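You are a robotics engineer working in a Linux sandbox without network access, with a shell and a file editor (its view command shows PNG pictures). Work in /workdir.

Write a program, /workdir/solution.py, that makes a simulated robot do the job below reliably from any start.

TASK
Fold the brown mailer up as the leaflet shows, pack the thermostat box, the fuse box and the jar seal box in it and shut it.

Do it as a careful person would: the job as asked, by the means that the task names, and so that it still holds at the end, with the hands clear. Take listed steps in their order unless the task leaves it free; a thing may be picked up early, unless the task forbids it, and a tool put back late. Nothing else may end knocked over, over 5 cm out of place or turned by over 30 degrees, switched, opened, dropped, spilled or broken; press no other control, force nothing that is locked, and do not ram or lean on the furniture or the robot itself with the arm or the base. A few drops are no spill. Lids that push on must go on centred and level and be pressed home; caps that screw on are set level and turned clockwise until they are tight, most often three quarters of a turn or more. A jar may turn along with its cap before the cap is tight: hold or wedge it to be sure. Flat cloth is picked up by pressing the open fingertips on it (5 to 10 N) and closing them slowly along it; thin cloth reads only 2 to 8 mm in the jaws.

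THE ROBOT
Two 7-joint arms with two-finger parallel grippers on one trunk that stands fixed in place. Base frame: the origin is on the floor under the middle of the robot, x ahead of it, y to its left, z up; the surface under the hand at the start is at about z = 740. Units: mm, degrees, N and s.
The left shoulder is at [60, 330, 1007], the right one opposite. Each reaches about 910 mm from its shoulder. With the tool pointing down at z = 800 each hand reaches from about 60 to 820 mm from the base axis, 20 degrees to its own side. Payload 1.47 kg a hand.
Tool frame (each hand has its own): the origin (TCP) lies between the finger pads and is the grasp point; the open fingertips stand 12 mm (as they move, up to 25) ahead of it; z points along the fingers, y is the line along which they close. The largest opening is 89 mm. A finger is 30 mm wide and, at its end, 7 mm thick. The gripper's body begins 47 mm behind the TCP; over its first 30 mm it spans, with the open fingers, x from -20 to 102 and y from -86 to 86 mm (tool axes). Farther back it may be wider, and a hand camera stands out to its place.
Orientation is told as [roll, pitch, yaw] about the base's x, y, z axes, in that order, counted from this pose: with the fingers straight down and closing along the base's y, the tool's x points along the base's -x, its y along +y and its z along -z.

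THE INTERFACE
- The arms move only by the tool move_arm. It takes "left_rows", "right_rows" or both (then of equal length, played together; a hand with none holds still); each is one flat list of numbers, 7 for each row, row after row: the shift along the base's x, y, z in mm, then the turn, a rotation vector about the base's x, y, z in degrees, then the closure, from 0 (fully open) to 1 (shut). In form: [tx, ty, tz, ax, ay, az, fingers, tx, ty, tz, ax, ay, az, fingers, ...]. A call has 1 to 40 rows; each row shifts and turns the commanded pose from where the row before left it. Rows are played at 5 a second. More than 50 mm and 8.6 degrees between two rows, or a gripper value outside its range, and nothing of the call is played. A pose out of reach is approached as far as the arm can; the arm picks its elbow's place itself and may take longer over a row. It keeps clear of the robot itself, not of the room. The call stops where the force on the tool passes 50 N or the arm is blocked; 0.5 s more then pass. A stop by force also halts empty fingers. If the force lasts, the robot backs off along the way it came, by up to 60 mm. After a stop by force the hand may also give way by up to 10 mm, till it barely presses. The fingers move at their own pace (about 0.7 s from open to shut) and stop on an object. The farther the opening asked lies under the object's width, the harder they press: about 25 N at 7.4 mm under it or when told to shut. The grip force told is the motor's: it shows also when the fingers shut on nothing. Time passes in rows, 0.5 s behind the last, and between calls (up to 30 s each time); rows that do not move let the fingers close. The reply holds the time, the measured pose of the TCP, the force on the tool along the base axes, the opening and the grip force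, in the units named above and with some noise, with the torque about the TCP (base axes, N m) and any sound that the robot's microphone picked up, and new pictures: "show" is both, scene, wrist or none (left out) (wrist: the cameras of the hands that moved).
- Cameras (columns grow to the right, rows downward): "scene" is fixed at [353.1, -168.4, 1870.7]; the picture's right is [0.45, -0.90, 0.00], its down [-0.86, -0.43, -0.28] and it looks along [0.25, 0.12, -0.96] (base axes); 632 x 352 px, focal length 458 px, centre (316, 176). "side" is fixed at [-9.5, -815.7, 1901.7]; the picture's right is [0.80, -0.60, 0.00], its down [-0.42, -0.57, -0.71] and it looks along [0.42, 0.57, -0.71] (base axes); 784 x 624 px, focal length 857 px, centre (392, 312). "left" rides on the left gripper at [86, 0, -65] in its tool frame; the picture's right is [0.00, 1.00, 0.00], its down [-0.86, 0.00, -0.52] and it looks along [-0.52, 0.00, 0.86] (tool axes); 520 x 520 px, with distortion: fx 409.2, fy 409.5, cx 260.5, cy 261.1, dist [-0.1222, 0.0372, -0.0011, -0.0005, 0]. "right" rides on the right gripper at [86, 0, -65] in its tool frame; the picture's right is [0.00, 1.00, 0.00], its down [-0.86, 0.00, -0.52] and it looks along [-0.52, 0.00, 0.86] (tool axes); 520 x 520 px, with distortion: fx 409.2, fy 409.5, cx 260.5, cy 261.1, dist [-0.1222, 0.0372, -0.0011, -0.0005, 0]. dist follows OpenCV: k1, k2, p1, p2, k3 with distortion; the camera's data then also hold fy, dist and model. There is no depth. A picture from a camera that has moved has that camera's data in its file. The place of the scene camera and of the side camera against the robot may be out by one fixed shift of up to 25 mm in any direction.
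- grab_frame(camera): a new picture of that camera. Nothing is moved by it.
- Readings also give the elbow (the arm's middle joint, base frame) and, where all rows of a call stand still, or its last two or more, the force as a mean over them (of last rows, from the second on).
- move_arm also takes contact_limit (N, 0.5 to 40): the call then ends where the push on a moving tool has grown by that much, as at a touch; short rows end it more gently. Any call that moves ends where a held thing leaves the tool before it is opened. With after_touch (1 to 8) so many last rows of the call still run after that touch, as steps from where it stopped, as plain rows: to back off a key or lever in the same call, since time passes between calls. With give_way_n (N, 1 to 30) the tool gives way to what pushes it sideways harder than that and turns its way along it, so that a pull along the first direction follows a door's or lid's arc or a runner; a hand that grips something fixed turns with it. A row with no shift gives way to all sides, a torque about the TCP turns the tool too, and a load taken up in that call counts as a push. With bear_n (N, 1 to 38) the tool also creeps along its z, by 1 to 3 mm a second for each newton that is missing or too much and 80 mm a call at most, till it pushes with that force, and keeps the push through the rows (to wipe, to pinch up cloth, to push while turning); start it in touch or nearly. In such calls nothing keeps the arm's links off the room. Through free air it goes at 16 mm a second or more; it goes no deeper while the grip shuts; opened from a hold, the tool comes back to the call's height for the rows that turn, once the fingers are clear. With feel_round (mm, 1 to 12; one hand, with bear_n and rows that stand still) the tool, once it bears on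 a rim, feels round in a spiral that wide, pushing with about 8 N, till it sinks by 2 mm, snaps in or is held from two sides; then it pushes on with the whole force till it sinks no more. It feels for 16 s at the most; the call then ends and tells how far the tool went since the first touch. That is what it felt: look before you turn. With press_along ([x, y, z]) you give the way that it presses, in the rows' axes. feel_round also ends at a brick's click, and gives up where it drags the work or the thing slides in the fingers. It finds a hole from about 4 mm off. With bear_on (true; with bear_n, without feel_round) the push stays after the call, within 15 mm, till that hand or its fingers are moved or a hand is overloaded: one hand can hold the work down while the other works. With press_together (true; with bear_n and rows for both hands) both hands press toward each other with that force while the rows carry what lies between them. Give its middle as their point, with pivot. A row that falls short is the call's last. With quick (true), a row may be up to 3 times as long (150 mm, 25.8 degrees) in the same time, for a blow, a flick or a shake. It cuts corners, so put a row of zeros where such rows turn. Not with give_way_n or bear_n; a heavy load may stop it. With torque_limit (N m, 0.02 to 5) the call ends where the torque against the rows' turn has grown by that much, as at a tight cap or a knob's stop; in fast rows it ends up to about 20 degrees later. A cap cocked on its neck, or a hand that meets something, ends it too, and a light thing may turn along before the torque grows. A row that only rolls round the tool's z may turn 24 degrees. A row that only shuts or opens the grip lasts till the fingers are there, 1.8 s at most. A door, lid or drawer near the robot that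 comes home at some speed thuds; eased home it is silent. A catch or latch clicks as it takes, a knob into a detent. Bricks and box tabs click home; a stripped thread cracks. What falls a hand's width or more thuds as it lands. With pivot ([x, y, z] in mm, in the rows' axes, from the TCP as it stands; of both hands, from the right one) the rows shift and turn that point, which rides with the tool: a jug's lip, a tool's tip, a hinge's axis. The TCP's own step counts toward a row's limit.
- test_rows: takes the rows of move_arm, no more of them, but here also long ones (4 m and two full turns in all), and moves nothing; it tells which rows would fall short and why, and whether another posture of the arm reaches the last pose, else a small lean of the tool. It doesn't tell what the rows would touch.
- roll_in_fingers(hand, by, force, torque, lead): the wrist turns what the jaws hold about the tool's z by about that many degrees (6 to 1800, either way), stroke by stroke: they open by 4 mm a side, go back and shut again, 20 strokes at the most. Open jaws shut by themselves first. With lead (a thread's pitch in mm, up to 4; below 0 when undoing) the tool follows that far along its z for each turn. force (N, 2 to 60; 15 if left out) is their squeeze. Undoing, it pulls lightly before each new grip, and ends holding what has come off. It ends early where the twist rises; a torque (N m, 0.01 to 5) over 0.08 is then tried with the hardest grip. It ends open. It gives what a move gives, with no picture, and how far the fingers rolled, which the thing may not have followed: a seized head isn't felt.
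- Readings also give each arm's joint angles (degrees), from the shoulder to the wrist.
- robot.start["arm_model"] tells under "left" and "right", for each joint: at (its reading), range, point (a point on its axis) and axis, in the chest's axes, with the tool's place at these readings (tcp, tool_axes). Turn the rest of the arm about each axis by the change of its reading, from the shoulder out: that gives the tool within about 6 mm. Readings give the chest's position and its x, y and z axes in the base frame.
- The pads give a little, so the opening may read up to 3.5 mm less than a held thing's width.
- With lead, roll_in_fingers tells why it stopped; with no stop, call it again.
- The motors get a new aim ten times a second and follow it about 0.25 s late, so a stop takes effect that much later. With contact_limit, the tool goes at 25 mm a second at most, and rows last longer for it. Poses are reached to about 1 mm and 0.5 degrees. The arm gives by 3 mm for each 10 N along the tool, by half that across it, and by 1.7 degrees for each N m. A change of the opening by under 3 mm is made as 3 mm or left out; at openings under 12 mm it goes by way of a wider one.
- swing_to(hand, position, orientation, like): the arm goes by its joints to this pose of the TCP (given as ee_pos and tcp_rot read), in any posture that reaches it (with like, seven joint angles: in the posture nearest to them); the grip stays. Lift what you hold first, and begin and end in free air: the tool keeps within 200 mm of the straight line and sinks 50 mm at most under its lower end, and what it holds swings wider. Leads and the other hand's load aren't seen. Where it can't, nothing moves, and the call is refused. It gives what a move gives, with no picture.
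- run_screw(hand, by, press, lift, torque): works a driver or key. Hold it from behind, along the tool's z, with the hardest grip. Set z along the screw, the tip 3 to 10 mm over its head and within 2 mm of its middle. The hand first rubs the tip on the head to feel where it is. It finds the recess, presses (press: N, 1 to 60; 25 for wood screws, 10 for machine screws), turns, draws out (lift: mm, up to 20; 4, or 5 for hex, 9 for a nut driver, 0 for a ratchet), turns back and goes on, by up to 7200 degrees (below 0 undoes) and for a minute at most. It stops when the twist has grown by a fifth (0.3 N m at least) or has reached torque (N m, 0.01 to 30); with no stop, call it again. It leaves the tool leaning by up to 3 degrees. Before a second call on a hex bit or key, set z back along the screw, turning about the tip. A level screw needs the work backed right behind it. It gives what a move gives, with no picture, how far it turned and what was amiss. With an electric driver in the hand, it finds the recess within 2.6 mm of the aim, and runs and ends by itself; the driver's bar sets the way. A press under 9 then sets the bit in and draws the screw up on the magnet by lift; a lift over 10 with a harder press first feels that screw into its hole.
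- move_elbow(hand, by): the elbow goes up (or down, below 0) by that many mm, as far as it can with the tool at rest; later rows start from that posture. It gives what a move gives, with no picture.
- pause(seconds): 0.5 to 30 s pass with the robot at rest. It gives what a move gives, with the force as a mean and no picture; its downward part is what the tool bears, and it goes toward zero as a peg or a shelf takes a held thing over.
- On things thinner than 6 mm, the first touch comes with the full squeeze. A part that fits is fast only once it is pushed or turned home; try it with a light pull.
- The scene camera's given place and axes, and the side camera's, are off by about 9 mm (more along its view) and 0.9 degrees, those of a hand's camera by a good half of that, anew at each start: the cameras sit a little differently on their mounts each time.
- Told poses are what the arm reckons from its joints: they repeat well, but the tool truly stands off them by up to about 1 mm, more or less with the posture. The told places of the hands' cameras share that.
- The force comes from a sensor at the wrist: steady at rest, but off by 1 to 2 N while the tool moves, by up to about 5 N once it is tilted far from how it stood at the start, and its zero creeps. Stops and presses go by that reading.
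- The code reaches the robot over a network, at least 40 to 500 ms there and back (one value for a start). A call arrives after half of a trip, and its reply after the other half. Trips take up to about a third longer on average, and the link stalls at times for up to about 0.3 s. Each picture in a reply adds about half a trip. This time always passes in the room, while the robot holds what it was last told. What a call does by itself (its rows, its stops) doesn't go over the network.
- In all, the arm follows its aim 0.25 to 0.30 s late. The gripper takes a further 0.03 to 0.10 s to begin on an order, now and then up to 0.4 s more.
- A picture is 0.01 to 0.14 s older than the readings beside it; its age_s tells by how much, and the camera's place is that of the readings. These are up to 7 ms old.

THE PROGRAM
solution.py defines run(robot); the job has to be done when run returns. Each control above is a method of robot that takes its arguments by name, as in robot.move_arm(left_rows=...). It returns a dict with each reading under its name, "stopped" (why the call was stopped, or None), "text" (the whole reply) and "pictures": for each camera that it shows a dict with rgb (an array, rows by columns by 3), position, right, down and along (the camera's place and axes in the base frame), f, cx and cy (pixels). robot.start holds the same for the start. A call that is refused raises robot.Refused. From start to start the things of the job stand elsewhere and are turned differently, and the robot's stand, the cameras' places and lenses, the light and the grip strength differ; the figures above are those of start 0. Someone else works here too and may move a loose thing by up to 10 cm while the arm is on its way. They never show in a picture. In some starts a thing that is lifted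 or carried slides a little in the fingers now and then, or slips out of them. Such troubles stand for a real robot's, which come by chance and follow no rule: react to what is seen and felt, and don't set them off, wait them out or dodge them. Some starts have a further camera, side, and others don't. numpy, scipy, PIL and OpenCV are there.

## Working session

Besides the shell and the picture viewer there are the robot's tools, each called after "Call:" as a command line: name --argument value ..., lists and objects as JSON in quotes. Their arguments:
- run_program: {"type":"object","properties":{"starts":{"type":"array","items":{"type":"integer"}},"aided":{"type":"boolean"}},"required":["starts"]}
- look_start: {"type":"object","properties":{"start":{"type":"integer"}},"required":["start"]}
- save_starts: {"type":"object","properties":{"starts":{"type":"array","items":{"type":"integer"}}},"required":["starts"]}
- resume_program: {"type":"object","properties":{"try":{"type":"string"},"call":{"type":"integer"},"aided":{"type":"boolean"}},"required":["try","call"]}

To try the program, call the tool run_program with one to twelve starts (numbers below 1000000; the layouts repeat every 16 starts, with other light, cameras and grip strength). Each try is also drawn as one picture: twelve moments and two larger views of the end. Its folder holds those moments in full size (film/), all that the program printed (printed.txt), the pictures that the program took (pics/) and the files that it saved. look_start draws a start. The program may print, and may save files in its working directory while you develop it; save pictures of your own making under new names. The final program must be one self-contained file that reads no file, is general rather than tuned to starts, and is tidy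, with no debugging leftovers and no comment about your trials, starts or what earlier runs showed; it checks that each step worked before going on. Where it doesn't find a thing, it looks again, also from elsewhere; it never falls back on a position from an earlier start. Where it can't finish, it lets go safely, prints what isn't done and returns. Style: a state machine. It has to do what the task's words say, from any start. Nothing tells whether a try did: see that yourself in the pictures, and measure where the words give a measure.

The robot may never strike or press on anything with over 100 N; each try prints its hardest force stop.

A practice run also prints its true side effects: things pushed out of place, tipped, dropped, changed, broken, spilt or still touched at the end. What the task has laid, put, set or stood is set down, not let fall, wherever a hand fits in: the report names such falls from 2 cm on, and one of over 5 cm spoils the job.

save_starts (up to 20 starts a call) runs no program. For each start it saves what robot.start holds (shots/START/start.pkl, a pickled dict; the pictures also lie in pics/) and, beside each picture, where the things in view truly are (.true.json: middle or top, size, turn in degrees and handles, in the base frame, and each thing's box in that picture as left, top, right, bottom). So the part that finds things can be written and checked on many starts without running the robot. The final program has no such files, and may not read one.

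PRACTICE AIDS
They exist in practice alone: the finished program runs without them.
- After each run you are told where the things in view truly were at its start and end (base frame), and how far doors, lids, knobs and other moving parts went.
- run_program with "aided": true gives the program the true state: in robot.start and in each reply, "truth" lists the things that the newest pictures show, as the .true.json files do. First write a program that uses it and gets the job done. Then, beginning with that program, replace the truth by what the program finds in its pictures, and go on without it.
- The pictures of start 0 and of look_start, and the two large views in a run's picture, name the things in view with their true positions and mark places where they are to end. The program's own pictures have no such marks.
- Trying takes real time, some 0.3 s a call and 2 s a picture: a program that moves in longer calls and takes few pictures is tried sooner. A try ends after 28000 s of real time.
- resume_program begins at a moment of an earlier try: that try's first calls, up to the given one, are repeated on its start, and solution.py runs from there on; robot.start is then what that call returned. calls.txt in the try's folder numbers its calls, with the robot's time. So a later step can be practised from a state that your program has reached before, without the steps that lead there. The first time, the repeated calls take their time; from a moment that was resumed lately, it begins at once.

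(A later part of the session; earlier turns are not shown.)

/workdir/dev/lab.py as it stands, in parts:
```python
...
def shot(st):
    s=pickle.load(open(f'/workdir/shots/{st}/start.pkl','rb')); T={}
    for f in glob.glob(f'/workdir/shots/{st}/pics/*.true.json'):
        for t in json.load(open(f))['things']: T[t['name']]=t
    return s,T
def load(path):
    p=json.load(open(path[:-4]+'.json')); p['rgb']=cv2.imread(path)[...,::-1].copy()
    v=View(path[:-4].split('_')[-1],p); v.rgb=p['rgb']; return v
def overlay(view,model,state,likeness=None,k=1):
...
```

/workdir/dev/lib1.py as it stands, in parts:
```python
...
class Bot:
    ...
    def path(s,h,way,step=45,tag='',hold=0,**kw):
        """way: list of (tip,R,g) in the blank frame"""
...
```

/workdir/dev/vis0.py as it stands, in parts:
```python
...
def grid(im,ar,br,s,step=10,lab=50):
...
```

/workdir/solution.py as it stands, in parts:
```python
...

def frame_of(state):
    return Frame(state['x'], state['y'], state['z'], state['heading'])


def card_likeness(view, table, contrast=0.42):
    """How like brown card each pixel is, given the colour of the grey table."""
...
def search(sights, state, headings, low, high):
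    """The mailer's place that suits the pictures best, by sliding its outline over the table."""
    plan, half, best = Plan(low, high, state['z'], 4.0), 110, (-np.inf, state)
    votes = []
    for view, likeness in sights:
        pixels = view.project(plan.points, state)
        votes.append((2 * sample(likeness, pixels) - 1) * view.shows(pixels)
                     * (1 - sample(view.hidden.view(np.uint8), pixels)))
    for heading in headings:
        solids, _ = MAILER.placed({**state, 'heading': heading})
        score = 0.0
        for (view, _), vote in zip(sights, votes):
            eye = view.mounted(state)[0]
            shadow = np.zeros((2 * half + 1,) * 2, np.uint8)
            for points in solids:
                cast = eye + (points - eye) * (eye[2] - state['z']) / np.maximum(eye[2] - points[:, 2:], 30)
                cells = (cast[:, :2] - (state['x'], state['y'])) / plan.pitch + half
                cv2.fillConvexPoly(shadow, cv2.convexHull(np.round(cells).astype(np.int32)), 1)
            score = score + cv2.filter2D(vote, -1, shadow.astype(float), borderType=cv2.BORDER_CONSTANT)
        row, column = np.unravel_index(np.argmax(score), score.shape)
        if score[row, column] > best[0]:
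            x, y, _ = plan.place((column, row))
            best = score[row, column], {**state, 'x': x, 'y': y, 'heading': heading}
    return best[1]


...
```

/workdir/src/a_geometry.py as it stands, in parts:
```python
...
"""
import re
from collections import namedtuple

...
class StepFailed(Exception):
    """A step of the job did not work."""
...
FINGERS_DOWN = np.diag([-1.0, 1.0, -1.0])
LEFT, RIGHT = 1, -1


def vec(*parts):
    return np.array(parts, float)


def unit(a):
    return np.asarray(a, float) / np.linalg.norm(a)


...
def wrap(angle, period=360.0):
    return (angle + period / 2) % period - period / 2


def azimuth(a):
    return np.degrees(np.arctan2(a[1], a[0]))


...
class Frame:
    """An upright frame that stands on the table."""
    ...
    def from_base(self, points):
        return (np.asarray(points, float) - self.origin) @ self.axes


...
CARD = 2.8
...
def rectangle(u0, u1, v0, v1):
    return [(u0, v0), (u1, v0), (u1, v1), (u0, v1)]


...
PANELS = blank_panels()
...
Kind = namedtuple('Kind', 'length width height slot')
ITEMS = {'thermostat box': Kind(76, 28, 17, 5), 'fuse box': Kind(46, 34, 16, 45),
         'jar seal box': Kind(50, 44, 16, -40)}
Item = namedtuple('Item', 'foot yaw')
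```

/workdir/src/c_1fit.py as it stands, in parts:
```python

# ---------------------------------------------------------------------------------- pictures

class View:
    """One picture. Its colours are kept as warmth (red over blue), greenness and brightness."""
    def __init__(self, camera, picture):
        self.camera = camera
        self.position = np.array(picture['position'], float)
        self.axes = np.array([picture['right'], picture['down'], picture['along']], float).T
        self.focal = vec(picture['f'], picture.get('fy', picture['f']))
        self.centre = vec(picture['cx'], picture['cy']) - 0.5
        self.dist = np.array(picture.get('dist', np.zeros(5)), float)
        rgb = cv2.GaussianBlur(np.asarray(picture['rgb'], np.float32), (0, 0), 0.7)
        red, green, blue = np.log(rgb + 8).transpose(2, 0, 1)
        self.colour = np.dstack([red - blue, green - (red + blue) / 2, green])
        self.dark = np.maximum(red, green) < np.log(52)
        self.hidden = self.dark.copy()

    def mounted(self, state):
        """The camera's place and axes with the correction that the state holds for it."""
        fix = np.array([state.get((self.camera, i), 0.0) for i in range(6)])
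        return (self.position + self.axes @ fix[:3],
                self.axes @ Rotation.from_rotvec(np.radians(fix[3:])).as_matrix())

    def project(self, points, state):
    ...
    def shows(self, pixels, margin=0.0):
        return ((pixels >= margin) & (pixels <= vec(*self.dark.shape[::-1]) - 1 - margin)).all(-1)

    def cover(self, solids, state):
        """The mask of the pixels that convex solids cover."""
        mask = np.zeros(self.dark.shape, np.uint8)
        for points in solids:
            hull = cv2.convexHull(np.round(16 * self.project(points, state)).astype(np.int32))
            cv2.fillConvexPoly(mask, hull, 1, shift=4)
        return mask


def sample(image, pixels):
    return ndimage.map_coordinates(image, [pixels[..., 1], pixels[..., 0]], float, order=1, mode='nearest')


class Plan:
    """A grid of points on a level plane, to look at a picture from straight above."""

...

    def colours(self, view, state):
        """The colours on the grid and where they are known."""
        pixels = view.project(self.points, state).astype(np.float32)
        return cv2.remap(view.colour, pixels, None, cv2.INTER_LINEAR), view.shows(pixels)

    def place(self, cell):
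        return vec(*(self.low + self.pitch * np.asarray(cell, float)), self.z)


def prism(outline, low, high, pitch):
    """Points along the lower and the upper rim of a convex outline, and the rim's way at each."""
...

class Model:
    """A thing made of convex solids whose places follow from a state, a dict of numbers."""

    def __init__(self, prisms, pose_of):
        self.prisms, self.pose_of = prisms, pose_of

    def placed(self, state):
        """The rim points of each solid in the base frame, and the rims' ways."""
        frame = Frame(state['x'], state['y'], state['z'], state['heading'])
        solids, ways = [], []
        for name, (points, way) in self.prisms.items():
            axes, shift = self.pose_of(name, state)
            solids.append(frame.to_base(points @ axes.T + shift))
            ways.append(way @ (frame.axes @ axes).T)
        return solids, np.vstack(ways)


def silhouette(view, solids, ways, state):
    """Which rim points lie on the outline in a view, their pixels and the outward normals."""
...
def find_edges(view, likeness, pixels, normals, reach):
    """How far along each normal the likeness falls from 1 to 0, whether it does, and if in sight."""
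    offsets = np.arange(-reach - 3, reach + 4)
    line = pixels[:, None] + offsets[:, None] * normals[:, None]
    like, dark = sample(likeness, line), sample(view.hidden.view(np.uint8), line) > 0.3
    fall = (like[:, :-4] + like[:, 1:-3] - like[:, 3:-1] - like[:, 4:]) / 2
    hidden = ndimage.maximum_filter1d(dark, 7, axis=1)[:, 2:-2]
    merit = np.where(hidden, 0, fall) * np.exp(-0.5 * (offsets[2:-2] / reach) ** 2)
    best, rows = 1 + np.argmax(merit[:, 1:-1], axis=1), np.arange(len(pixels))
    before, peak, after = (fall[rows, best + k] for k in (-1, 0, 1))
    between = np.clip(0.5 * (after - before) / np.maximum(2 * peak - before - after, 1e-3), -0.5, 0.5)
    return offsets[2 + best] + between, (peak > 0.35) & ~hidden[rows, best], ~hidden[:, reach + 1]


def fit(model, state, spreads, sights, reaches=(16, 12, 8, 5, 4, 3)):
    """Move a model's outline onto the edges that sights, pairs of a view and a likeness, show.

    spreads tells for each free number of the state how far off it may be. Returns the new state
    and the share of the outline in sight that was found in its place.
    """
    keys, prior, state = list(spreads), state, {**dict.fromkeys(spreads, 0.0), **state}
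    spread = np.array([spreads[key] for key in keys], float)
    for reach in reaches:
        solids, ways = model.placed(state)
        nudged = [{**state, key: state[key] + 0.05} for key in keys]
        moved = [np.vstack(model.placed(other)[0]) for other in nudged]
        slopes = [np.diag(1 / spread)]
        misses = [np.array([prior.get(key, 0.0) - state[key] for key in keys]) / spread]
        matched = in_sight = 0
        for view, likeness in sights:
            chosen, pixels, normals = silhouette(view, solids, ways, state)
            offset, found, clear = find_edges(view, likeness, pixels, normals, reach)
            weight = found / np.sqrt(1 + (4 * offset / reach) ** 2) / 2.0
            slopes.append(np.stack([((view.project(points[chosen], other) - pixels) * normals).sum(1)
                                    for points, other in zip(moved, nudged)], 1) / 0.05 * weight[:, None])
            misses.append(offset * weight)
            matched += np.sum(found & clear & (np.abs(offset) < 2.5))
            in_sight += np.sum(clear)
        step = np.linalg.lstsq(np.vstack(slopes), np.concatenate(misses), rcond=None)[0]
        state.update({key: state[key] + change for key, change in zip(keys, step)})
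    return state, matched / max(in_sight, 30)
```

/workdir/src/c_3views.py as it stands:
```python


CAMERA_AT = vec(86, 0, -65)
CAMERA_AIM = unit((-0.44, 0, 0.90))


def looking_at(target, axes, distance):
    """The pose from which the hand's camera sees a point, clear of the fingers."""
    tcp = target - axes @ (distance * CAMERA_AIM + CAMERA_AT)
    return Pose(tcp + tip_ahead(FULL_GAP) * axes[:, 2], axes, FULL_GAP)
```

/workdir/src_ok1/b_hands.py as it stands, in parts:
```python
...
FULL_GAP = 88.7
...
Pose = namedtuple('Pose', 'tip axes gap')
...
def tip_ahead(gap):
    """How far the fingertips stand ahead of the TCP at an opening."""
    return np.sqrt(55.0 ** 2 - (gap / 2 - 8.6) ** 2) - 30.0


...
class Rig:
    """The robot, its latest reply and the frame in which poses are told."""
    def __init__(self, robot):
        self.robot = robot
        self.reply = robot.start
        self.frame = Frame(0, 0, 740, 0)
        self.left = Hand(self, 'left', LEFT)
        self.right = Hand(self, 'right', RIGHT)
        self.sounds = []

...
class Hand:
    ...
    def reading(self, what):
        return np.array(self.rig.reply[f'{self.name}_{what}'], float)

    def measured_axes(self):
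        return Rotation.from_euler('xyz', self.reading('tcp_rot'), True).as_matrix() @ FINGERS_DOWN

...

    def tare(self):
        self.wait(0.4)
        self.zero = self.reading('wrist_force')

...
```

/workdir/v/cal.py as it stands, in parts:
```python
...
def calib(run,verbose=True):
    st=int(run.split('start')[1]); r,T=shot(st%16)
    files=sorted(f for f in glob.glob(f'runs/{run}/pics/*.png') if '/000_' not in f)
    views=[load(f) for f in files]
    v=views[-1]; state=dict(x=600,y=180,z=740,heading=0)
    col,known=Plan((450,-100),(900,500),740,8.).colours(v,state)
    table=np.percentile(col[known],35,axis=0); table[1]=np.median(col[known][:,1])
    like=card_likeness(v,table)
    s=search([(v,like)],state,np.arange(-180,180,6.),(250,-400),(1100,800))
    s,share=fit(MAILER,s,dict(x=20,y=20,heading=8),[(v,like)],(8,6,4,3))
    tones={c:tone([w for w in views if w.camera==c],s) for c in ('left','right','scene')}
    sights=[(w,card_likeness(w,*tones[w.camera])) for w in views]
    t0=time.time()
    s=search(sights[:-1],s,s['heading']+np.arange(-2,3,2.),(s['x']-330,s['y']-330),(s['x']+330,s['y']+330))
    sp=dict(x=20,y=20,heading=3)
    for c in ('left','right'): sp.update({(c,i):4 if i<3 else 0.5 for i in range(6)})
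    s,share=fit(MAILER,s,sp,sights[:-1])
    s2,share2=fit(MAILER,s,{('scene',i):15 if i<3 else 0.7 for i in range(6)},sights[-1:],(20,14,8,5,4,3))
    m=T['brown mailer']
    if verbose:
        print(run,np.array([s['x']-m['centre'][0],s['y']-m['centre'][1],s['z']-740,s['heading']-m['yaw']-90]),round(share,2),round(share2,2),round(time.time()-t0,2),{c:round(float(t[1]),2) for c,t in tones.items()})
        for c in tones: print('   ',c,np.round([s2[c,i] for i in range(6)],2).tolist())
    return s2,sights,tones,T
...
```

```bash
cd /workdir; rm src/c_3views.py; python3 - <<'EOF'
p='/workdir/src/c_1fit.py'; s=open(p).read()
s=s.replace("""        self.dark = np.maximum(red, green) < np.log(52)
        self.hidden = self.dark.copy()
""","""        self.dark = np.maximum(red, green) < np.log(44)
        self.hidden = np.zeros(self.dark.shape, np.uint8)
""")
s=s.replace("sample(view.hidden.view(np.uint8), line) > 0.3","sample(view.hidden, line) > 0.3")
s=s.replace("""    like, dark = sample(likeness, line), sample(view.hidden, line) > 0.3
""","""    like = sample(likeness, line)
""").replace("ndimage.maximum_filter1d(dark, 7, axis=1)[:, 2:-2]","ndimage.maximum_filter1d(sample(view.hidden, line) > 0.3, 7, axis=1)[:, 2:-2]")
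s=s.replace('''        return mask


def sample''','''        return mask

    def hide(self, solids, state):
        """Mark what lies behind solids as not seen."""
        ahead = [points for points in solids if np.min((points - self.position) @ self.axes[:, 2]) > 15]
        self.hidden |= cv2.dilate(self.cover(ahead, state), np.ones((7, 7), np.uint8))


def sample''')
s=s.replace('''    def colours(self, view, state):
        """The colours on the grid and where they are known."""
        pixels = view.project(self.points, state).astype(np.float32)
        return cv2.remap(view.colour, pixels, None, cv2.INTER_LINEAR), view.shows(pixels)
''','''    def spread(self, view, image, state):
        """An image of the view on the grid, and where the view shows the grid."""
        pixels = view.project(self.points, state).astype(np.float32)
        seen = view.shows(pixels) & (cv2.remap(view.hidden, pixels, None, cv2.INTER_NEAREST) == 0)
        return cv2.remap(image, pixels, None, cv2.INTER_LINEAR), seen
''')
s=s.replace("        self.camera = camera\n","        self.camera = camera\n")
open(p,'w').write(s)
EOF
cat > src/c_2eyes.py <<'EOF'


# ---------------------------------------------------------------------------------- seeing

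MAILER = Model({name: prism(panel.outline, 0, CARD, 9.0) for name, panel in PANELS.items()}, panel_pose)
LOOSE = {'x': 10.0, 'y': 10.0, 'heading': 5.0}
BENCH = (250, -480), (1100, 750)
BOARD_TOP = 10.0
CAMERA_AT, CAMERA_AIM = vec(86, 0, -65), unit((-0.44, 0, 0.90))

# Warmth and greenness as they differ from the grey table's: where the likeness begins and is full.
SHADES = {
    'card': [(0, 0.0, 0.42), (0, 0.95, 0.75), (1, -0.2, -0.1), (1, 0.3, 0.2)],
    'board': [(1, 0.06, 0.18), (0, 0.3, 0.15)],
    'fuse box': [(0, 0.3, 0.85), (1, 0.12, 0.24)],
    'jar seal box': [(1, 0.0, -0.22)],
    'thermostat box': [(0, 0.25, 0.15), (1, 0.14, 0.07), (1, -0.14, -0.07), (2, -0.05, 0.27)],
}


def likeness(view, table, thing):
    """How like a thing's colour each pixel is, given the table's warmth and greenness."""
    grey = (np.abs(view.colour[..., :2] - table) < (0.1, 0.05)).all(-1) & ~view.dark & (view.hidden == 0)
    colour = view.colour - vec(*table, np.median(view.colour[grey, 2]) if grey.any() else 0.0)
    ramps = [np.clip((colour[..., i] - zero) / (one - zero), 0, 1) for i, zero, one in SHADES[thing]]
    return (np.prod(ramps, axis=0) * ~view.dark).astype(np.float32)


def table_colour(views, state):
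    """The warmth and greenness of the table round the mailer."""
    plan = Plan((state['x'] - 100, state['y'] - 320), (state['x'] + 300, state['y'] + 320), TABLE, 6.0)
    colours = []
    for view in views:
        colour, seen = plan.spread(view, view.colour, state)
        colours.append(colour[seen & (colour[..., 2] > np.log(60)), :2])
    colours = np.vstack(colours)
    if len(colours) < 100:
        raise StepFailed(f'the {views[0].camera} camera does not show the table')
    return np.median(colours[colours[:, 0] < np.percentile(colours[:, 0], 10) + 0.2], axis=0)


def search(sights, state, headings):
    """The mailer's place that suits the pictures best, by sliding its outline over the table."""
    plan, half, best = Plan(*BENCH, TABLE, 4.0), 80, (-np.inf, state)
    votes = [np.prod(plan.spread(view, 2 * like - 1, state), axis=0) for view, like in sights]
    for heading in headings:
        solids, _ = MAILER.placed({**state, 'heading': heading})
        score = 0.0
        for (view, _), vote in zip(sights, votes):
            eye = view.mounted(state)[0]
            shadow = np.zeros((2 * half + 1,) * 2, np.float32)
            for points in solids:
                cast = eye + (points - eye) * (eye[2] - TABLE) / np.maximum(eye[2] - points[:, 2:], 30)
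                cells = (cast[:, :2] - (state['x'], state['y'])) / plan.pitch + half
                cv2.fillConvexPoly(shadow, cv2.convexHull(np.round(cells).astype(np.int32)), 1)
            score = score + cv2.filter2D(vote, -1, shadow, borderType=cv2.BORDER_CONSTANT)
        row, column = np.unravel_index(np.argmax(score), score.shape)
        if score[row, column] > best[0]:
            x, y, _ = plan.place((column, row))
            best = score[row, column], {**state, 'x': x, 'y': y, 'heading': heading}
    return best[1]


def patches(view, like, state, z):
    """The rectangles round the patches of a likeness on a level: middle, length, width, azimuth."""
    plan = Plan(*BENCH, z, 1.5)
    on_plan, seen = plan.spread(view, like, state)
    mask = cv2.morphologyEx(((on_plan > 0.55) & seen).view(np.uint8), cv2.MORPH_CLOSE, np.ones((3, 3)))
    for contour in cv2.findContours(mask, cv2.RETR_EXTERNAL, cv2.CHAIN_APPROX_SIMPLE)[0]:
        middle, size, angle = cv2.minAreaRect(contour)
        if min(size) > 6:
            yield (plan.place(middle), plan.pitch * (max(size) + 1), plan.pitch * (min(size) + 1),
                   angle + 90 * (size[1] > size[0]))


def table_edge(views, state):
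    """Where the table ends toward the robot: the first fall of brightness, in most views."""
    plan = Plan((state['x'] - 300, state['y'] - 220), (state['x'] - 30, state['y'] + 260), TABLE, 1.0)
    found = []
    for view in views:
        card = cv2.dilate(view.cover(MAILER.placed(state)[0], state), np.ones((9, 9), np.uint8))
        bright, seen = plan.spread(view, np.where(card, np.nan, view.colour[..., 2]), state)
        bright = np.ma.array(bright, mask=~seen | np.isnan(bright))
        rise = bright[:, 4:] - bright[:, :-4]
        profile = np.ma.median(rise, axis=0).filled(0) * (rise.count(axis=0) > 40)
        peaks = np.flatnonzero((profile > 0.12) & (profile == ndimage.maximum_filter1d(profile, 9)))
        found += [plan.low[0] + 2 + peak for peak in peaks[-1:]]
    if len(found) < 3:
        raise StepFailed("the table's edge was not seen")
    return float(np.median(found))


def looking_at(target, axes, distance):
    """The pose from which the hand's camera sees a point, clear of the fingers."""
    tcp = target - axes @ (distance * CAMERA_AIM + CAMERA_AT)
    return Pose(tcp + tip_ahead(FULL_GAP) * axes[:, 2], axes, FULL_GAP)
EOF
python3 - <<'EOF'
p='/workdir/src/a_geometry.py'; s=open(p).read()
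s=s.replace("LEFT, RIGHT = 1, -1\n","LEFT, RIGHT = 1, -1\nTABLE = 740.0\n"); open(p,'w').write(s)
p='/workdir/src/b_hands.py'; s=open(p).read()
s=s.replace("Frame(0, 0, 740, 0)","Frame(0, 0, TABLE, 0)")
s=s.replace('''    def tare(self):
''','''    def solids(self):
        """Convex solids in the base frame that hold the arm and its gripper."""
        tcp, axes = self.reading('ee_pos'), self.measured_axes()
        half, tip = self.opening / 2, tip_ahead(self.opening)
        blocks = [((-58, 38), (-56, 56), (-150, -45)), ((0, 112), (-22, 22), (-110, -60))]
        for s in (LEFT, RIGHT):
            blocks += [((-17, 17), (s * (half - 2), s * (half + 15)), (tip - 48, tip + 2)),
                       ((-20, 20), (s * (half + 5), s * (half + 46)), (tip - 85, tip - 38))]
        solids = [tcp + np.array(list(itertools.product(*block))) @ axes.T for block in blocks]
        ball = np.array([unit(way) for way in itertools.product((-1, 0, 1), repeat=3) if any(way)])
        joints = [self.shoulder, self.reading('elbow'), tcp - 250 * axes[:, 2], tcp - 150 * axes[:, 2]]
        for a, b, radius in zip(joints, joints[1:], (75, 105, 62)):
            solids += [centre + radius * ball for centre in np.linspace(a, b, 7)]
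        return solids

    def tare(self):
''')
open(p,'w').write(s)
p='/workdir/src/a_geometry.py'; s=open(p).read()
s=s.replace("import re\n","import itertools\nimport re\n"); open(p,'w').write(s)
EOF
cat > v/t.py <<'EOF'
import sys; sys.path.insert(0,'dev')
from lab import *
import types
out=[]
for st in range(16):
    r,T=shot(st); rig=Rig(types.SimpleNamespace(start=r))
    state=dict(x=600,y=180,z=740,heading=0); vs={}
    for c in ('scene','left'):
        v=vs[c]=View(c,r['pictures'][c]); v.rgb=r['pictures'][c]['rgb'].copy()
        v.hide(rig.left.solids()+rig.right.solids(),state); v.rgb[v.hidden>0,2]=200
    v=vs['scene']; tab=table_colour([v],state); like=likeness(v,tab,'card')
    s=search([(v,like)],state,np.arange(-180,180,6.)); s,share=fit(MAILER,s,LOOSE,[(v,like)],(8,6,4,3))
    m=T['brown mailer']; off=np.array([s['x']-m['centre'][0],s['y']-m['centre'][1]])
    print(st,off,round(share,2),end=' | ')
    for n in ['board']+list(ITEMS):
        P=list(patches(v,likeness(v,tab,n),s,750 if n=='board' else 766))
        if n in ITEMS: P=[p for p in P if abs(p[1]-ITEMS[n].length)<12 and abs(p[2]-ITEMS[n].width)<9]
        else: P=[p for p in P if p[2]>60]
        print(n[:4],[(np.round(p[0][:2]-off-T[n]['centre'][:2]).tolist() if n in T else 0,round(p[1]),round(p[2])) for p in P],end=' ')
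    print()
    out.append(np.hstack([overlay(v,MAILER,s,like),cv2.resize(vs['left'].rgb[...,::-1],(352,352))]))
cv2.imwrite('v/a.png',np.vstack([np.hstack(out[i:i+2]) for i in (0,6,10)]))
EOF
python3 v/t.py
```

```text
0 [ 5.5 27.1] 0.96 | boar [(0, 272, 130)] ther [([1.0, -6.0], 80, 31)] fuse [([-2.0, -5.0], 53, 42)] jar  [([-2.0, -4.0], 55, 49)] 
1 [ 8.9 12.3] 0.96 | boar [(0, 273, 130)] ther [([3.0, -8.0], 81, 32)] fuse [([-1.0, -7.0], 53, 43)] jar  [([-2.0, -6.0], 55, 50)] 
2 [-4.8 -6.7] 0.99 | boar [(0, 271, 130)] ther [([4.0, -3.0], 79, 30)] fuse [([1.0, -2.0], 53, 40)] jar  [([1.0, -1.0], 55, 47)] 
3 [-7.7  5.2] 0.98 | boar [(0, 272, 129)] ther [([-6.0, -6.0], 80, 31)] fuse [([-6.0, -4.0], 51, 43)] jar  [([-5.0, -3.0], 54, 50)] 
4 [5.  2.4] 0.99 | boar [(0, 271, 130)] ther [([-1.0, -3.0], 79, 31)] fuse [([-1.0, -1.0], 56, 42)] jar  [([-0.0, -1.0], 59, 50)] 
5 [  3.1 -10.7] 0.98 | boar [] ther [] fuse [] jar  [] 
6 [-2.1 15.8] 0.98 | boar [(0, 205, 128)] ther [] fuse [([-4.0, -4.0], 55, 41)] jar  [([-3.0, -5.0], 55, 50)] 
7 [ 4.6 -6.4] 0.99 | boar [(0, 170, 130)] ther [([3.0, 3.0], 78, 30)] fuse [] jar  [] 
8 [ 10.  -10.7] 0.98 | boar [(0, 275, 132)] ther [([8.0, -9.0], 81, 32)] fuse [] jar  [([2.0, -6.0], 56, 51)] 
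9 [-0.4 -8.6] 0.91 | boar [(0, 279, 132)] ther [([4.0, -8.0], 82, 32)] fuse [] jar  [] 
10 [9.1 0.4] 1.0 | boar [(0, 269, 129)] ther [([-134.0, 52.0], 76, 35), ([-4.0, -2.0], 79, 30)] fuse [([-5.0, -0.0], 52, 41)] jar  [([-4.0, -1.0], 54, 49)] 
11 [-0.5 -5.2] 0.97 | boar [] ther [] fuse [] jar  [] 
12 [-1.7 -4. ] 0.95 | boar [] ther [] fuse [] jar  [] 
13 [-35.7 -16. ] 0.86 | boar [(0, 263, 126)] ther [([2.0, 3.0], 77, 31)] fuse [([0.0, 5.0], 51, 39)] jar  [([-0.0, 6.0], 54, 46)] 
14 [-14.   -4.9] 0.98 | boar [(0, 271, 129)] ther [([6.0, -0.0], 79, 30)] fuse [([3.0, -1.0], 54, 40)] jar  [([3.0, -1.0], 56, 48)] 
15 [-9.9  4.8] 0.98 | boar [(0, 274, 130)] ther [([1.0, -6.0], 80, 31)] fuse [([5.0, -3.0], 44, 42)] jar  [] 
```

View /workdir/v/a.png

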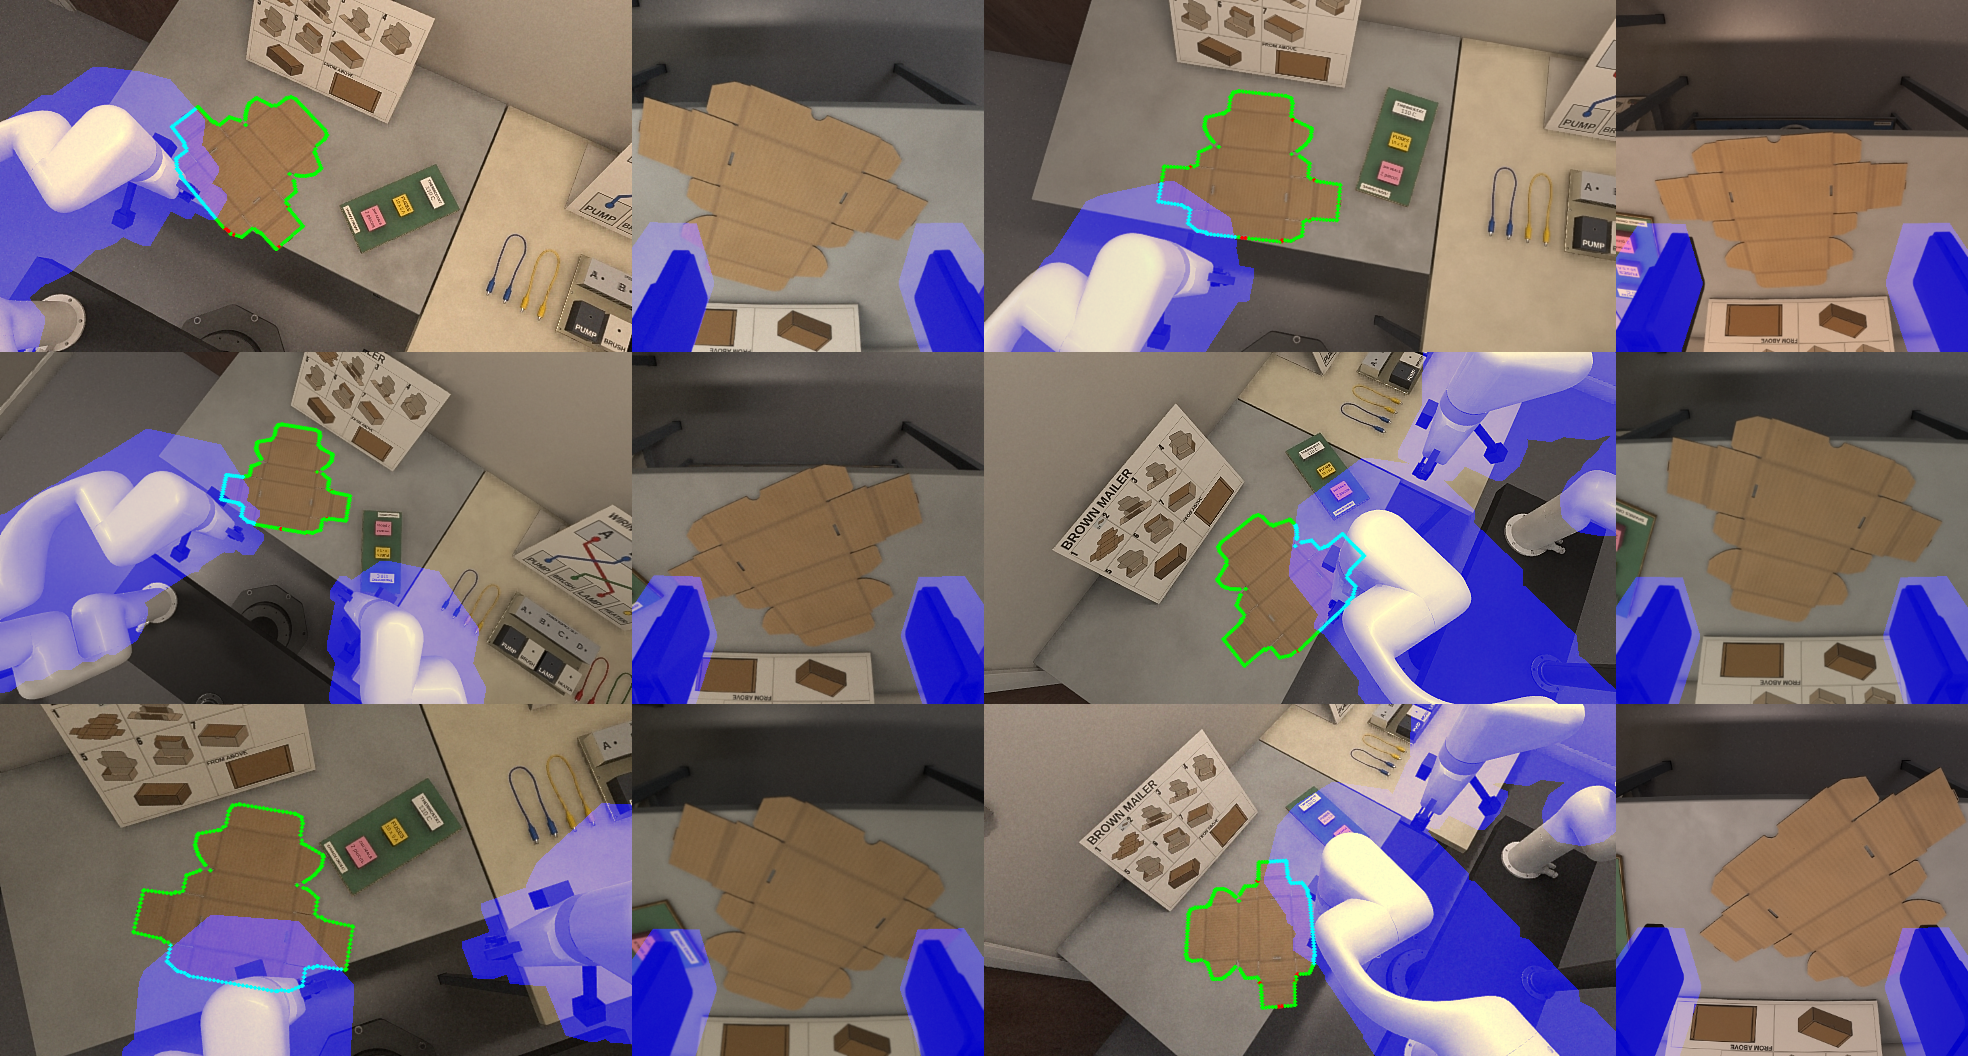

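```bash
cd /workdir; sed -i 's/(75, 105, 62)/(65, 82, 56)/' src/b_hands.py; cat dev/model.py | cut -c1-220
```

```text
"""Offline geometry: panels, gripper boxes, clearance, drawing."""
import numpy as np, cv2
from scipy.spatial.transform import Rotation as Rot
np.set_printoptions(precision=1,suppress=True,linewidth=200)
X,Y,Z=np.eye(3); R0=np.diag([-1.,1,-1]); MID=1.4
def rv(a,d): a=np.asarray(a,float); return Rot.from_rotvec(a/np.linalg.norm(a)*np.radians(d)).as_matrix()
def cs(a): return np.cos(np.radians(a)),np.sin(np.radians(a))
def ori(yaw,toward=0,lean=0):
    c,s=cs(toward); return rv((-s,c,0),lean)@rv(Z,yaw)@R0
def tipz(gap): return -30+np.sqrt(55**2-(gap/2-8.6)**2)
def rect(u0,u1,v0,v1): return [(u0,v0),(u1,v0),(u1,v1),(u0,v1)]
P={'base':(None,None,None,rect(-49,49,-93,93)),
 'F':('base',(-49,0),(-1,0),rect(-107.7,-49,-90,90)),'B':('base',(49,0),(1,0),rect(49,107.5,-90,90)),
 'LID':('B',(107.5,0),(1,0),rect(107.5,202.5,-83,83)),
 'TUCK':('LID',(202.5,0),(1,0),[(202.5,-78.3),(237,-78.3),(250,-73),(255,-60),(255,60),(250,73),(237,78.3),(202.5,78.3)])}
EAR=[(90,52),(133,52),(136,55),(136,88),(111,103),(90,103.5)]
WING=[(83,108.5),(92,110),(103,116),(112,124),(121,134),(128,145),(132.5,154),(132.5,174),(131,178),(92,192.5),(83,194.5)]
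for n,s in(('L',1),('R',-1)):
    P['e'+n+'F']=('F',(0,90*s),(0,s),[(-u,v*s) for v,u in EAR]); P['e'+n+'B']=('B',(0,90*s),(0,s),[(u,v*s) for v,u in EAR])
    P[n+'O']=('base',(0,93*s),(0,s),rect(-51,51,93*s,151.3*s)); P[n+'T']=(n+'O',(0,151.3*s),(0,s),rect(-46,46,151.3*s,158*s))
    P[n+'I']=(n+'T',(0,158*s),(0,s),[(-46,158*s),(-43.5,215*s),(-9,215*s),(-9,217*s),(9,217*s),(9,215*s),(43.5,215*s),(46,158*s)])
    P['w'+n]=('LID',(0,81*s),(0,s),[(u,v*s) for v,u in WING])
def T(name,A):
    par,h,d,_=P[name]
    if par is None: return np.eye(3),np.zeros(3)
    R,t=T(par,A); h=np.array([*h,MID]); Q=rv(np.cross([*d,0],Z),A.get(name,0))
    return R@Q,t+R@(h-Q@h)
def pt(name,A,u,v,w=0): R,t=T(name,A); return R@np.array([u,v,MID+w])+t
def poly(name,A): R,t=T(name,A); return np.array([[*p,MID] for p in P[name][3]])@R.T+t
S={}
for n in P:
    q=np.array(P[n][3],np.float32); lo,hi=q.min(0),q.max(0)
    g=[(u,v) for u in np.arange(lo[0],hi[0],2.5) for v in np.arange(lo[1],hi[1],2.5) if cv2.pointPolygonTest(q,(float(u),float(v)),False)>=0]
    for a,b in zip(q,np.roll(q,-1,0)): g+=[a+(b-a)*k for k in np.linspace(0,1,2+int(np.linalg.norm(b-a)/1.5))]
    S[n]=np.c_[np.array(g),np.full(len(g),MID)]
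def boxes(gap):
    """name -> (lo,hi) in the tool frame"""
    z=tipz(gap); h=gap/2; B={}
    ey,ez=np.interp(gap,[0,44,89],[47,67,83]),np.interp(gap,[0,44,89],[-38,-52,-69])
    for n,s in(('+',1),('-',-1)):
        def b(x,y0,y1,z0,z1): y=sorted((y0*s,y1*s)); return np.array([-x,y[0],z0]),np.array([x,y[1],z1])
        B['tip'+n]=b(15,h,h+6.5,z-10,z); B['fin'+n]=b(15,h,h+12.5,z-40,z-10); B['knu'+n]=b(15,h,h+17,z-52,z-40)
        for k in(.33,.66,1):
            y,zz=h+10+(ey-h-10)*k,z-48+(ez-z+48)*k; B[f'lnk{n}{k}']=b(15,y-7,y+6,zz-6,zz+6)
    B['body']=(np.array([-25,-52,-90]),np.array([25,52,-48])); B['body2']=(np.array([-36,-52,-160]),np.array([36,52,-90]))
    B['wrist']=(np.array([-48,-48,-300]),np.array([48,48,-160]))
    B['aux']=(np.array([-56,-20,-121]),np.array([-32,20,-82])); B['cam']=(np.array([73,-15,-102]),np.array([111,15,-64])); B['stalk']=(np.array([35,-6,-128]),np.array([85,6,-90]))
    return B
def tcp_of(tip,R,gap): return np.asarray(tip,float)-tipz(gap)*R[:,2]
def corners(lo,hi): return np.array([[x,y,z] for x in(lo[0],hi[0]) for y in(lo[1],hi[1]) for z in(lo[2],hi[2])],float)
def sd(q,lo,hi):
    d=np.maximum(lo-q,q-hi); return np.linalg.norm(np.maximum(d,0),axis=1)+np.minimum(d.max(1),0)
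def clear(A,tip,R,gap,lim=5,edge=-1e9):
    p=tcp_of(tip,R,gap); B=boxes(gap); out=[]
    for n in P:
        Q,t=T(n,A); q=(S[n]@Q.T+t-p)@R
        d,k=min((sd(q,*B[k]).min()-MID,k) for k in B)
        if d<lim: out.append(f'{n}:{k}={d:.1f}')
    for k in B:
        c=corners(*B[k])@R.T+p; c=c[c[:,0]>edge]
        if len(c) and c[:,2].min()<min(lim,3): out.append(f'table:{k}={c[:,2].min():.1f}')
    return out
def hands(a,b):
    (pa,Ra,ga),(pb,Rb,gb)=a,b; pa,pb=tcp_of(pa,Ra,ga),tcp_of(pb,Rb,gb); best=(1e9,)
    Bb=boxes(gb)
    for k,(lo,hi) in boxes(ga).items():
        g=np.stack(np.meshgrid(*[np.linspace(lo[i],hi[i],2+int((hi[i]-lo[i])/12)) for i in range(3)]),-1).reshape(-1,3)
        q=(g@Ra.T+pa-pb)@Rb
        for k2 in Bb: best=min(best,(round(sd(q,*Bb[k2]).min(),1),k,k2))
    return best
def draw(A,tools=(),views=((0,0),(90,0),(0,90)),sc=1.3,size=420,c=(0,0,70)):
    ims=[]
    for az,el in views:
        f=rv(Z,az)@rv(Y,el)@X; r=rv(Z,az)@-Y; up=np.cross(r,f); im=np.full((size,size,3),255,np.uint8)
        pr=lambda p:np.round(np.c_[(p-c)@r*sc+size/2,size/2-(p-c)@up*sc]).astype(np.int32)
        if el==0: cv2.line(im,tuple(pr(-r[None]*400)[0]),tuple(pr(r[None]*400)[0]),(160,160,160),1)
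        for n in P: cv2.polylines(im,[pr(poly(n,A))],True,(20,90,160),1,cv2.LINE_AA)
        for (tip,R,gap),col in zip(tools,((200,0,0),(0,140,0))):
            for lo,hi in boxes(gap).values(): cv2.polylines(im,[cv2.convexHull(pr(corners(lo,hi)@R.T+tcp_of(tip,R,gap)))],True,col,1,cv2.LINE_AA)
        ims.append(im)
    return np.hstack(ims)
import pickle,sys
sys.path.insert(0,'/workdir/dev')
from kin import Kin
_st=pickle.load(open('/workdir/shots/0/start.pkl','rb')); KIN={h:Kin(_st,h) for h in('left','right')}
def reach(h,poses,c=(575,220),head=0,q=None,show=True):
    K=KIN[h]; F=rv(Z,head); o=np.array([*c,740.]); out=[]
    for i,(tip,R,gap) in enumerate(poses):
        p=o+F@tcp_of(tip,R,gap); Rb=F@R
        if q is None:
            best=None
            for j7 in(-120,0,120):
                sh=np.array([60,330 if h=='left' else -330]); a=np.degrees(np.arctan2(*(p[:2]-sh)[::-1]))
                r=K.ik(p,Rb,[a if h=="right" else -a,15,0,100,0,85,j7],150); 
                if best is None or r[1]+r[2]+abs(r[0][4])/200+abs(r[0][2])/200<best[0]: best=(r[1]+r[2]+abs(r[0][4])/200+abs(r[0][2])/200,r[0])
            q=best[1]
        q,e,a=K.ik(p,Rb,q,100); out.append((q,e,a))
        if show: print(i,np.round(q).astype(int),f'err {e:.0f} {a:.0f}')
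    return out
```

```bash
cd /workdir; cat > src/c_3eyes.py <<'EOF'


class Eyes:
    """The cameras and what they have shown: the mailer's state, the table's edge, the board."""

    def __init__(self, rig):
        self.rig = rig
        self.state = {'x': 600.0, 'y': 180.0, 'z': TABLE, 'heading': 0.0}
        self.table = {}
        self.edge = None
        self.board = None

    def view(self, camera):
        view = View(camera, self.rig.robot.grab_frame(camera=camera)['pictures'][camera])
        view.hide(self.rig.left.solids() + self.rig.right.solids(), self.state)
        if camera not in self.table:
            self.table[camera] = table_colour([view], self.state)
        return view

    def sights(self, views, thing='card'):
        return [(view, likeness(view, self.table[view.camera], thing)) for view in views]

    def keep(self, state):
        self.state = state
        self.rig.frame = frame_of(state)

    def fold(self, name):
        return self.state.get(name, 0.0)

    def find_blank(self, view):
        """Look for the flat blank in a view. Returns whether it is there."""
        sights = self.sights([view])
        state = search(sights, self.state, np.arange(-180, 180, 6.0))
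        state, share = fit(MAILER, state, LOOSE, sights)
        if share > 0.6:
            self.keep(state)
        return share > 0.6

    def calibrate(self, views):
        """Find how the hands' cameras and the scene camera sit, from views of the flat blank."""
        for camera in self.table:
            self.table[camera] = table_colour([view for view in views if view.camera == camera], self.state)
        near = self.sights([view for view in views if view.camera != 'scene'])
        far = self.sights([view for view in views if view.camera == 'scene'])
        mounts = {(hand, i): 4.0 if i < 3 else 0.5 for hand in ('left', 'right') for i in range(6)}
        state = search(near, self.state, self.state['heading'] + np.arange(-4, 5, 2.0))
        state, _ = fit(MAILER, state, {**LOOSE, **mounts}, near)
        state, _ = fit(MAILER, state, {('scene', i): 15.0 if i < 3 else 0.7 for i in range(6)}, far,
                       (24, 16, 12, 8, 5, 4, 3))
        if min(fit(MAILER, state, {}, [sight], (3,))[1] for sight in near + far) < 0.75:
            raise StepFailed('the views of the blank do not agree')
        self.keep(state)
        self.edge = table_edge(views, state)
        self.find_board(far[0][0])

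    def find_board(self, view):
        found = patches(*self.sights([view], 'board')[0], self.state, TABLE + BOARD_TOP)
        self.board = max((patch for patch in found if patch.width > 60), key=lambda patch: patch.length,
                         default=self.board)

    def locate(self, *hands, **options):
        return self.follow(self.sights([self.view(name) for name in ['scene'] + [h.name for h in hands]]),
                           **options)

    def follow(self, sights, unsure=None):
        """Bring the mailer's place and folds up to date. Returns whether it was recognised.

        unsure gives, for folds that may be far from where they were, the angles to try.
        """
        frame = self.rig.frame
        guess = {**self.state, 'x': frame.origin[0], 'y': frame.origin[1], 'heading': frame.heading}
        state, share = settle(sights, guess, unsure or {})
        for _ in range(2):
            if share > 0.8:
                break
            guess = search(sights, guess, frame.heading + np.arange(-60, 61, 5.0))
            state, share = max((state, share), settle(sights, guess, unsure or {}), key=lambda pair: pair[1])
        self.share = share
        if share > 0.6:
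            self.keep(state)
        return share > 0.6

    def spot(self, name, views):
        """The state of a small box that the first view shows, refined in all of them, or None."""
        kind, sights, best = ITEMS[name], self.sights(views, name), (0.5, None)
        for patch in patches(*sights[0], self.state, TABLE + BOARD_TOP + kind.height):
            if -8 < patch.length - kind.length < 24 and -6 < patch.width - kind.width < 24:
                for heading in (patch.heading, patch.heading + 90):
                    guess = {**self.state, 'x': patch.middle[0], 'y': patch.middle[1], 'heading': heading,
                             'z': self.ground(patch.middle)}
                    state, share = fit(BOXES[name], guess, {**LOOSE, 'z': 2.0}, sights)
                    best = max(best, (share, state), key=lambda pair: pair[0])
        self.share = best[0]
        return best[1]

    def ground(self, place):
        """The height of what carries a small box at a place."""
        on_board = self.board is not None and distance_to(self.board, place[None])[0] <= 0
        return TABLE + BOARD_TOP * on_board
EOF
python3 - <<'EOF'
p='/workdir/src/c_2eyes.py'; s=open(p).read()
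s=s.replace("""LOOSE = {""","""BOXES = {name: Model({name: prism(rectangle(-kind.length / 2, kind.length / 2, -kind.width / 2, kind.width / 2),
                                  0, kind.height, 3.0)}, lambda *_: (np.eye(3), np.zeros(3)))
         for name, kind in ITEMS.items()}
Patch = namedtuple('Patch', 'middle length width heading')
LOOSE = {""",1)
s=s.replace('''"""The rectangles round the patches of a likeness on a level: middle, length, width, azimuth."""''','''"""The rectangles round the patches of a likeness, taken to lie on a level."""''')
s=s.replace("""            yield (plan.place(middle), plan.pitch * (max(size) + 1), plan.pitch * (min(size) + 1),
                   angle + 90 * (size[1] > size[0]))
""","""            yield Patch(plan.place(middle), plan.pitch * (max(size) + 1), plan.pitch * (min(size) + 1),
                        angle + 90 * (size[1] > size[0]))


def distance_to(patch, points):
    \"\"\"How far points lie outside a patch, seen from above.\"\"\"
    local = Frame(*patch.middle, patch.heading).from_base(points)[:, :2]
    return np.linalg.norm(np.maximum(np.abs(local) - (patch.length / 2, patch.width / 2), 0), axis=1)
""")
s=s.replace('''def patches(''','''def likeliest_fold(sights, state, name, angles):
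    """The angle of one fold at which the mailer covers the most card and the least else."""
    votes = [(2 * like - 1) * (view.hidden == 0) for view, like in sights]

    def score(angle):
        solids, _ = MAILER.placed({**state, name: angle})
        return sum(vote[view.cover(solids, state) > 0].sum() for (view, _), vote in zip(sights, votes))

    return max(sorted(angles, key=lambda angle: abs(angle - state.get(name, 0.0))), key=score)


def settle(sights, state, unsure):
    """Fit the mailer's place and its creased folds to the sights, trying the unsure folds first."""
    spreads = {**LOOSE, **{name: 2.0 for name in PANELS if name in state or name in unsure}}
    for _ in range(2 if unsure else 0):
        for name, angles in unsure.items():
            state = {**state, name: likeliest_fold(sights, state, name, angles)}
        state, _ = fit(MAILER, state, spreads, sights, (16, 12, 8))
    return fit(MAILER, state, spreads, sights)


def patches(''')
open(p,'w').write(s)
p='/workdir/src/c_1fit.py'; s=open(p).read()
s=s.replace('''    spreads tells for each free number of the state how far off it may be. Returns the new state
    and the share of the outline in sight that was found in its place.
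    """''','''    spreads tells for each free number of the state how far off it may be. Returns the new state
    and the share of the outline in sight that was found in its place.
    """''')
s=s.replace("        matched = in_sight = 0\n","").replace("""            matched += np.sum(found & clear & (np.abs(offset) < 2.5))
            in_sight += np.sum(clear)
""","").replace("    return state, matched / max(in_sight, 30)\n",'''    return state, agreement(model, state, sights)
''').replace("offset, found, clear = find_edges(view, likeness, pixels, normals, reach)","offset, found, _ = find_edges(view, likeness, pixels, normals, reach)")
s=s.replace('''def fit(model''','''def agreement(model, state, sights):
    """The share of a model's outline in sight that has an edge within about 2 mm."""
    solids, ways = model.placed(state)
    matched = in_sight = 0
    for view, likeness in sights:
        chosen, pixels, normals = silhouette(view, solids, ways, state)
        offset, found, clear = find_edges(view, likeness, pixels, normals, 6)
        scale = view.focal[0] / np.linalg.norm(np.vstack(solids)[chosen] - view.position, axis=1)
        matched += np.sum(found & clear & (np.abs(offset) < np.maximum(2 * scale, 1.8)))
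        in_sight += np.sum(clear)
    return matched / max(in_sight, 30)


def fit(model''')
s=s.replace('''Returns the new state
    and the share of the outline in sight that was found in its place.''','''Returns the new state
    and its agreement with the sights.''')
open(p,'w').write(s)
p='/workdir/src/c_3eyes.py'; s=open(p).read()
s=s.replace("fit(MAILER, state, {}, [sight], (3,))[1]","agreement(MAILER, state, [sight])")
open(p,'w').write(s)
EOF
cat > v/t.py <<'EOF'
import sys,time,types; sys.path.insert(0,'dev')
from lab import *
for run in ['049_start1','049_start6','049_start13','049_start4']:
    r,T=shot(int(run[9:])); rig=Rig(types.SimpleNamespace(start=r)); e=Eyes(rig)
    views=[load(f) for f in sorted(glob.glob(f'runs/{run}/pics/*.png')) if '/000_' not in f]
    for v in views:
        if v.camera!='scene': v.hidden[335:,:130]=1; v.hidden[335:,390:]=1
        e.table.setdefault(v.camera,table_colour([v],e.state))
    t=time.time(); print(e.find_blank(views[-1])); e.calibrate(views[:6]+views[7:]); m=T['brown mailer']; s=e.state
    print(run,np.array([s['x']-m['centre'][0],s['y']-m['centre'][1],s['heading']-m['yaw']-90]),e.edge,e.board,round(time.time()-t,1))
    for n in ITEMS:
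        for vs in ([views[7]],[views[6]]):
            q=e.spot(n,vs); print('  ',n[:4],vs[0].camera,q and np.array([q['x']-T[n]['centre'][0],q['y']-T[n]['centre'][1],q['z']-750,wrap(q['heading']-T[n]['yaw'],180)]),round(e.share,2),end='')
        print()
EOF
python3 v/t.py
```

```text
Traceback (most recent call last):
  File "/workdir/v/t.py", line 9, in <module>
    t=time.time(); print(e.find_blank(views[-1])); e.calibrate(views[:6]+views[7:]); m=T['brown mailer']; s=e.state
                         ~~~~~~~~~~~~^^^^^^^^^^^
  File "c_3eyes", line 36, in find_blank
  File "c_3eyes", line 25, in keep
NameError: name 'frame_of' is not defined
```

```bash
cd /workdir; python3 - <<'EOF'
p='/workdir/src/c_1fit.py'; s=open(p).read()
s=s.replace("""        frame = Frame(state['x'], state['y'], state['z'], state['heading'])
""","""        frame = frame_of(state)
""").replace('''class Model:''','''def frame_of(state):
    return Frame(state['x'], state['y'], state['z'], state['heading'])


class Model:''')
open(p,'w').write(s)
EOF
python3 v/t.py
```

```text
True
049_start1 [ 0.8 -1.4 -0.3] 496.75664161313296 Patch(middle=array([ 784.1, -151. ,  750. ]), length=269.08206939697266, width=128.39850997924805, heading=172.05652618408203) 1.3
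   ther scene [ 6.3 -3.6  0.   0.4] 0.96   ther right [ 2.3 -1.2 -0.4  0.2] 0.95
   fuse scene [ 3.1 -3.   0.2 -0.3] 0.98   fuse right [ 1.6 -0.5  1.3  0.4] 0.91
   jar  scene [ 2.2 -3.   0.2  0.4] 1.0   jar  right [ 0.  -0.8  0.7  0.3] 0.99
True
049_start6 [-0.2 -0.9 -0.3] 446.8014446636545 Patch(middle=array([ 603.8, -177.2,  750. ]), length=268.1261901855469, width=128.0467071533203, heading=31.345212936401367) 1.2
   ther scene [-2.4 -4.   0.1 -1.1] 1.0   ther right [-0.8 -1.2 -0.9 -1. ] 0.62
   fuse scene [-1.3 -3.9  0.2 -0.1] 1.0   fuse right [ 0.3 -1.8  1.6 -0.5] 0.87
   jar  scene [-0.9 -4.   0.2  0. ] 1.0   jar  right [ 0.5 -1.7  0.8 -0.5] 0.99
True
049_start13 [-1.9  0.3 -0.6] 545.134844611146 Patch(middle=array([ 711.7, -156.4,  750. ]), length=269.11283111572266, width=129.02386093139648, heading=83.22434997558594) 1.2
   ther scene [-0.  -0.6 -0.  -0.1] 1.0   ther right [-1.3  0.8 -0.4  0.5] 0.75
   fuse scene [-2.1 -1.7  0.2  0.2] 0.98   fuse right [-1.3  0.7  1.4 -0.3] 0.91
   jar  scene [-2.1 -2.1  0.1  0. ] 1.0   jar  right [-2.2 -0.8  0.6  0.3] 0.99
True
049_start4 [ 0.   0.9 -0.3] 446.0070540757673 Patch(middle=array([ 680.8, -103.8,  750. ]), length=268.56797790527344, width=128.8586769104004, heading=10.885527610778809) 1.3
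   ther scene [-0.1 -2.6  0.1  0.1] 0.97   ther right [-0.4  1.7 -1.1  0.1] 0.62
   fuse scene [-0.7 -0.5  0.2 -2.3] 1.0   fuse right [0.3 1.8 1.4 0.5] 0.88
   jar  scene [ 1.  -1.7  0.1  0.1] 1.0   jar  right [0.5 0.8 0.7 0.1] 0.99
```

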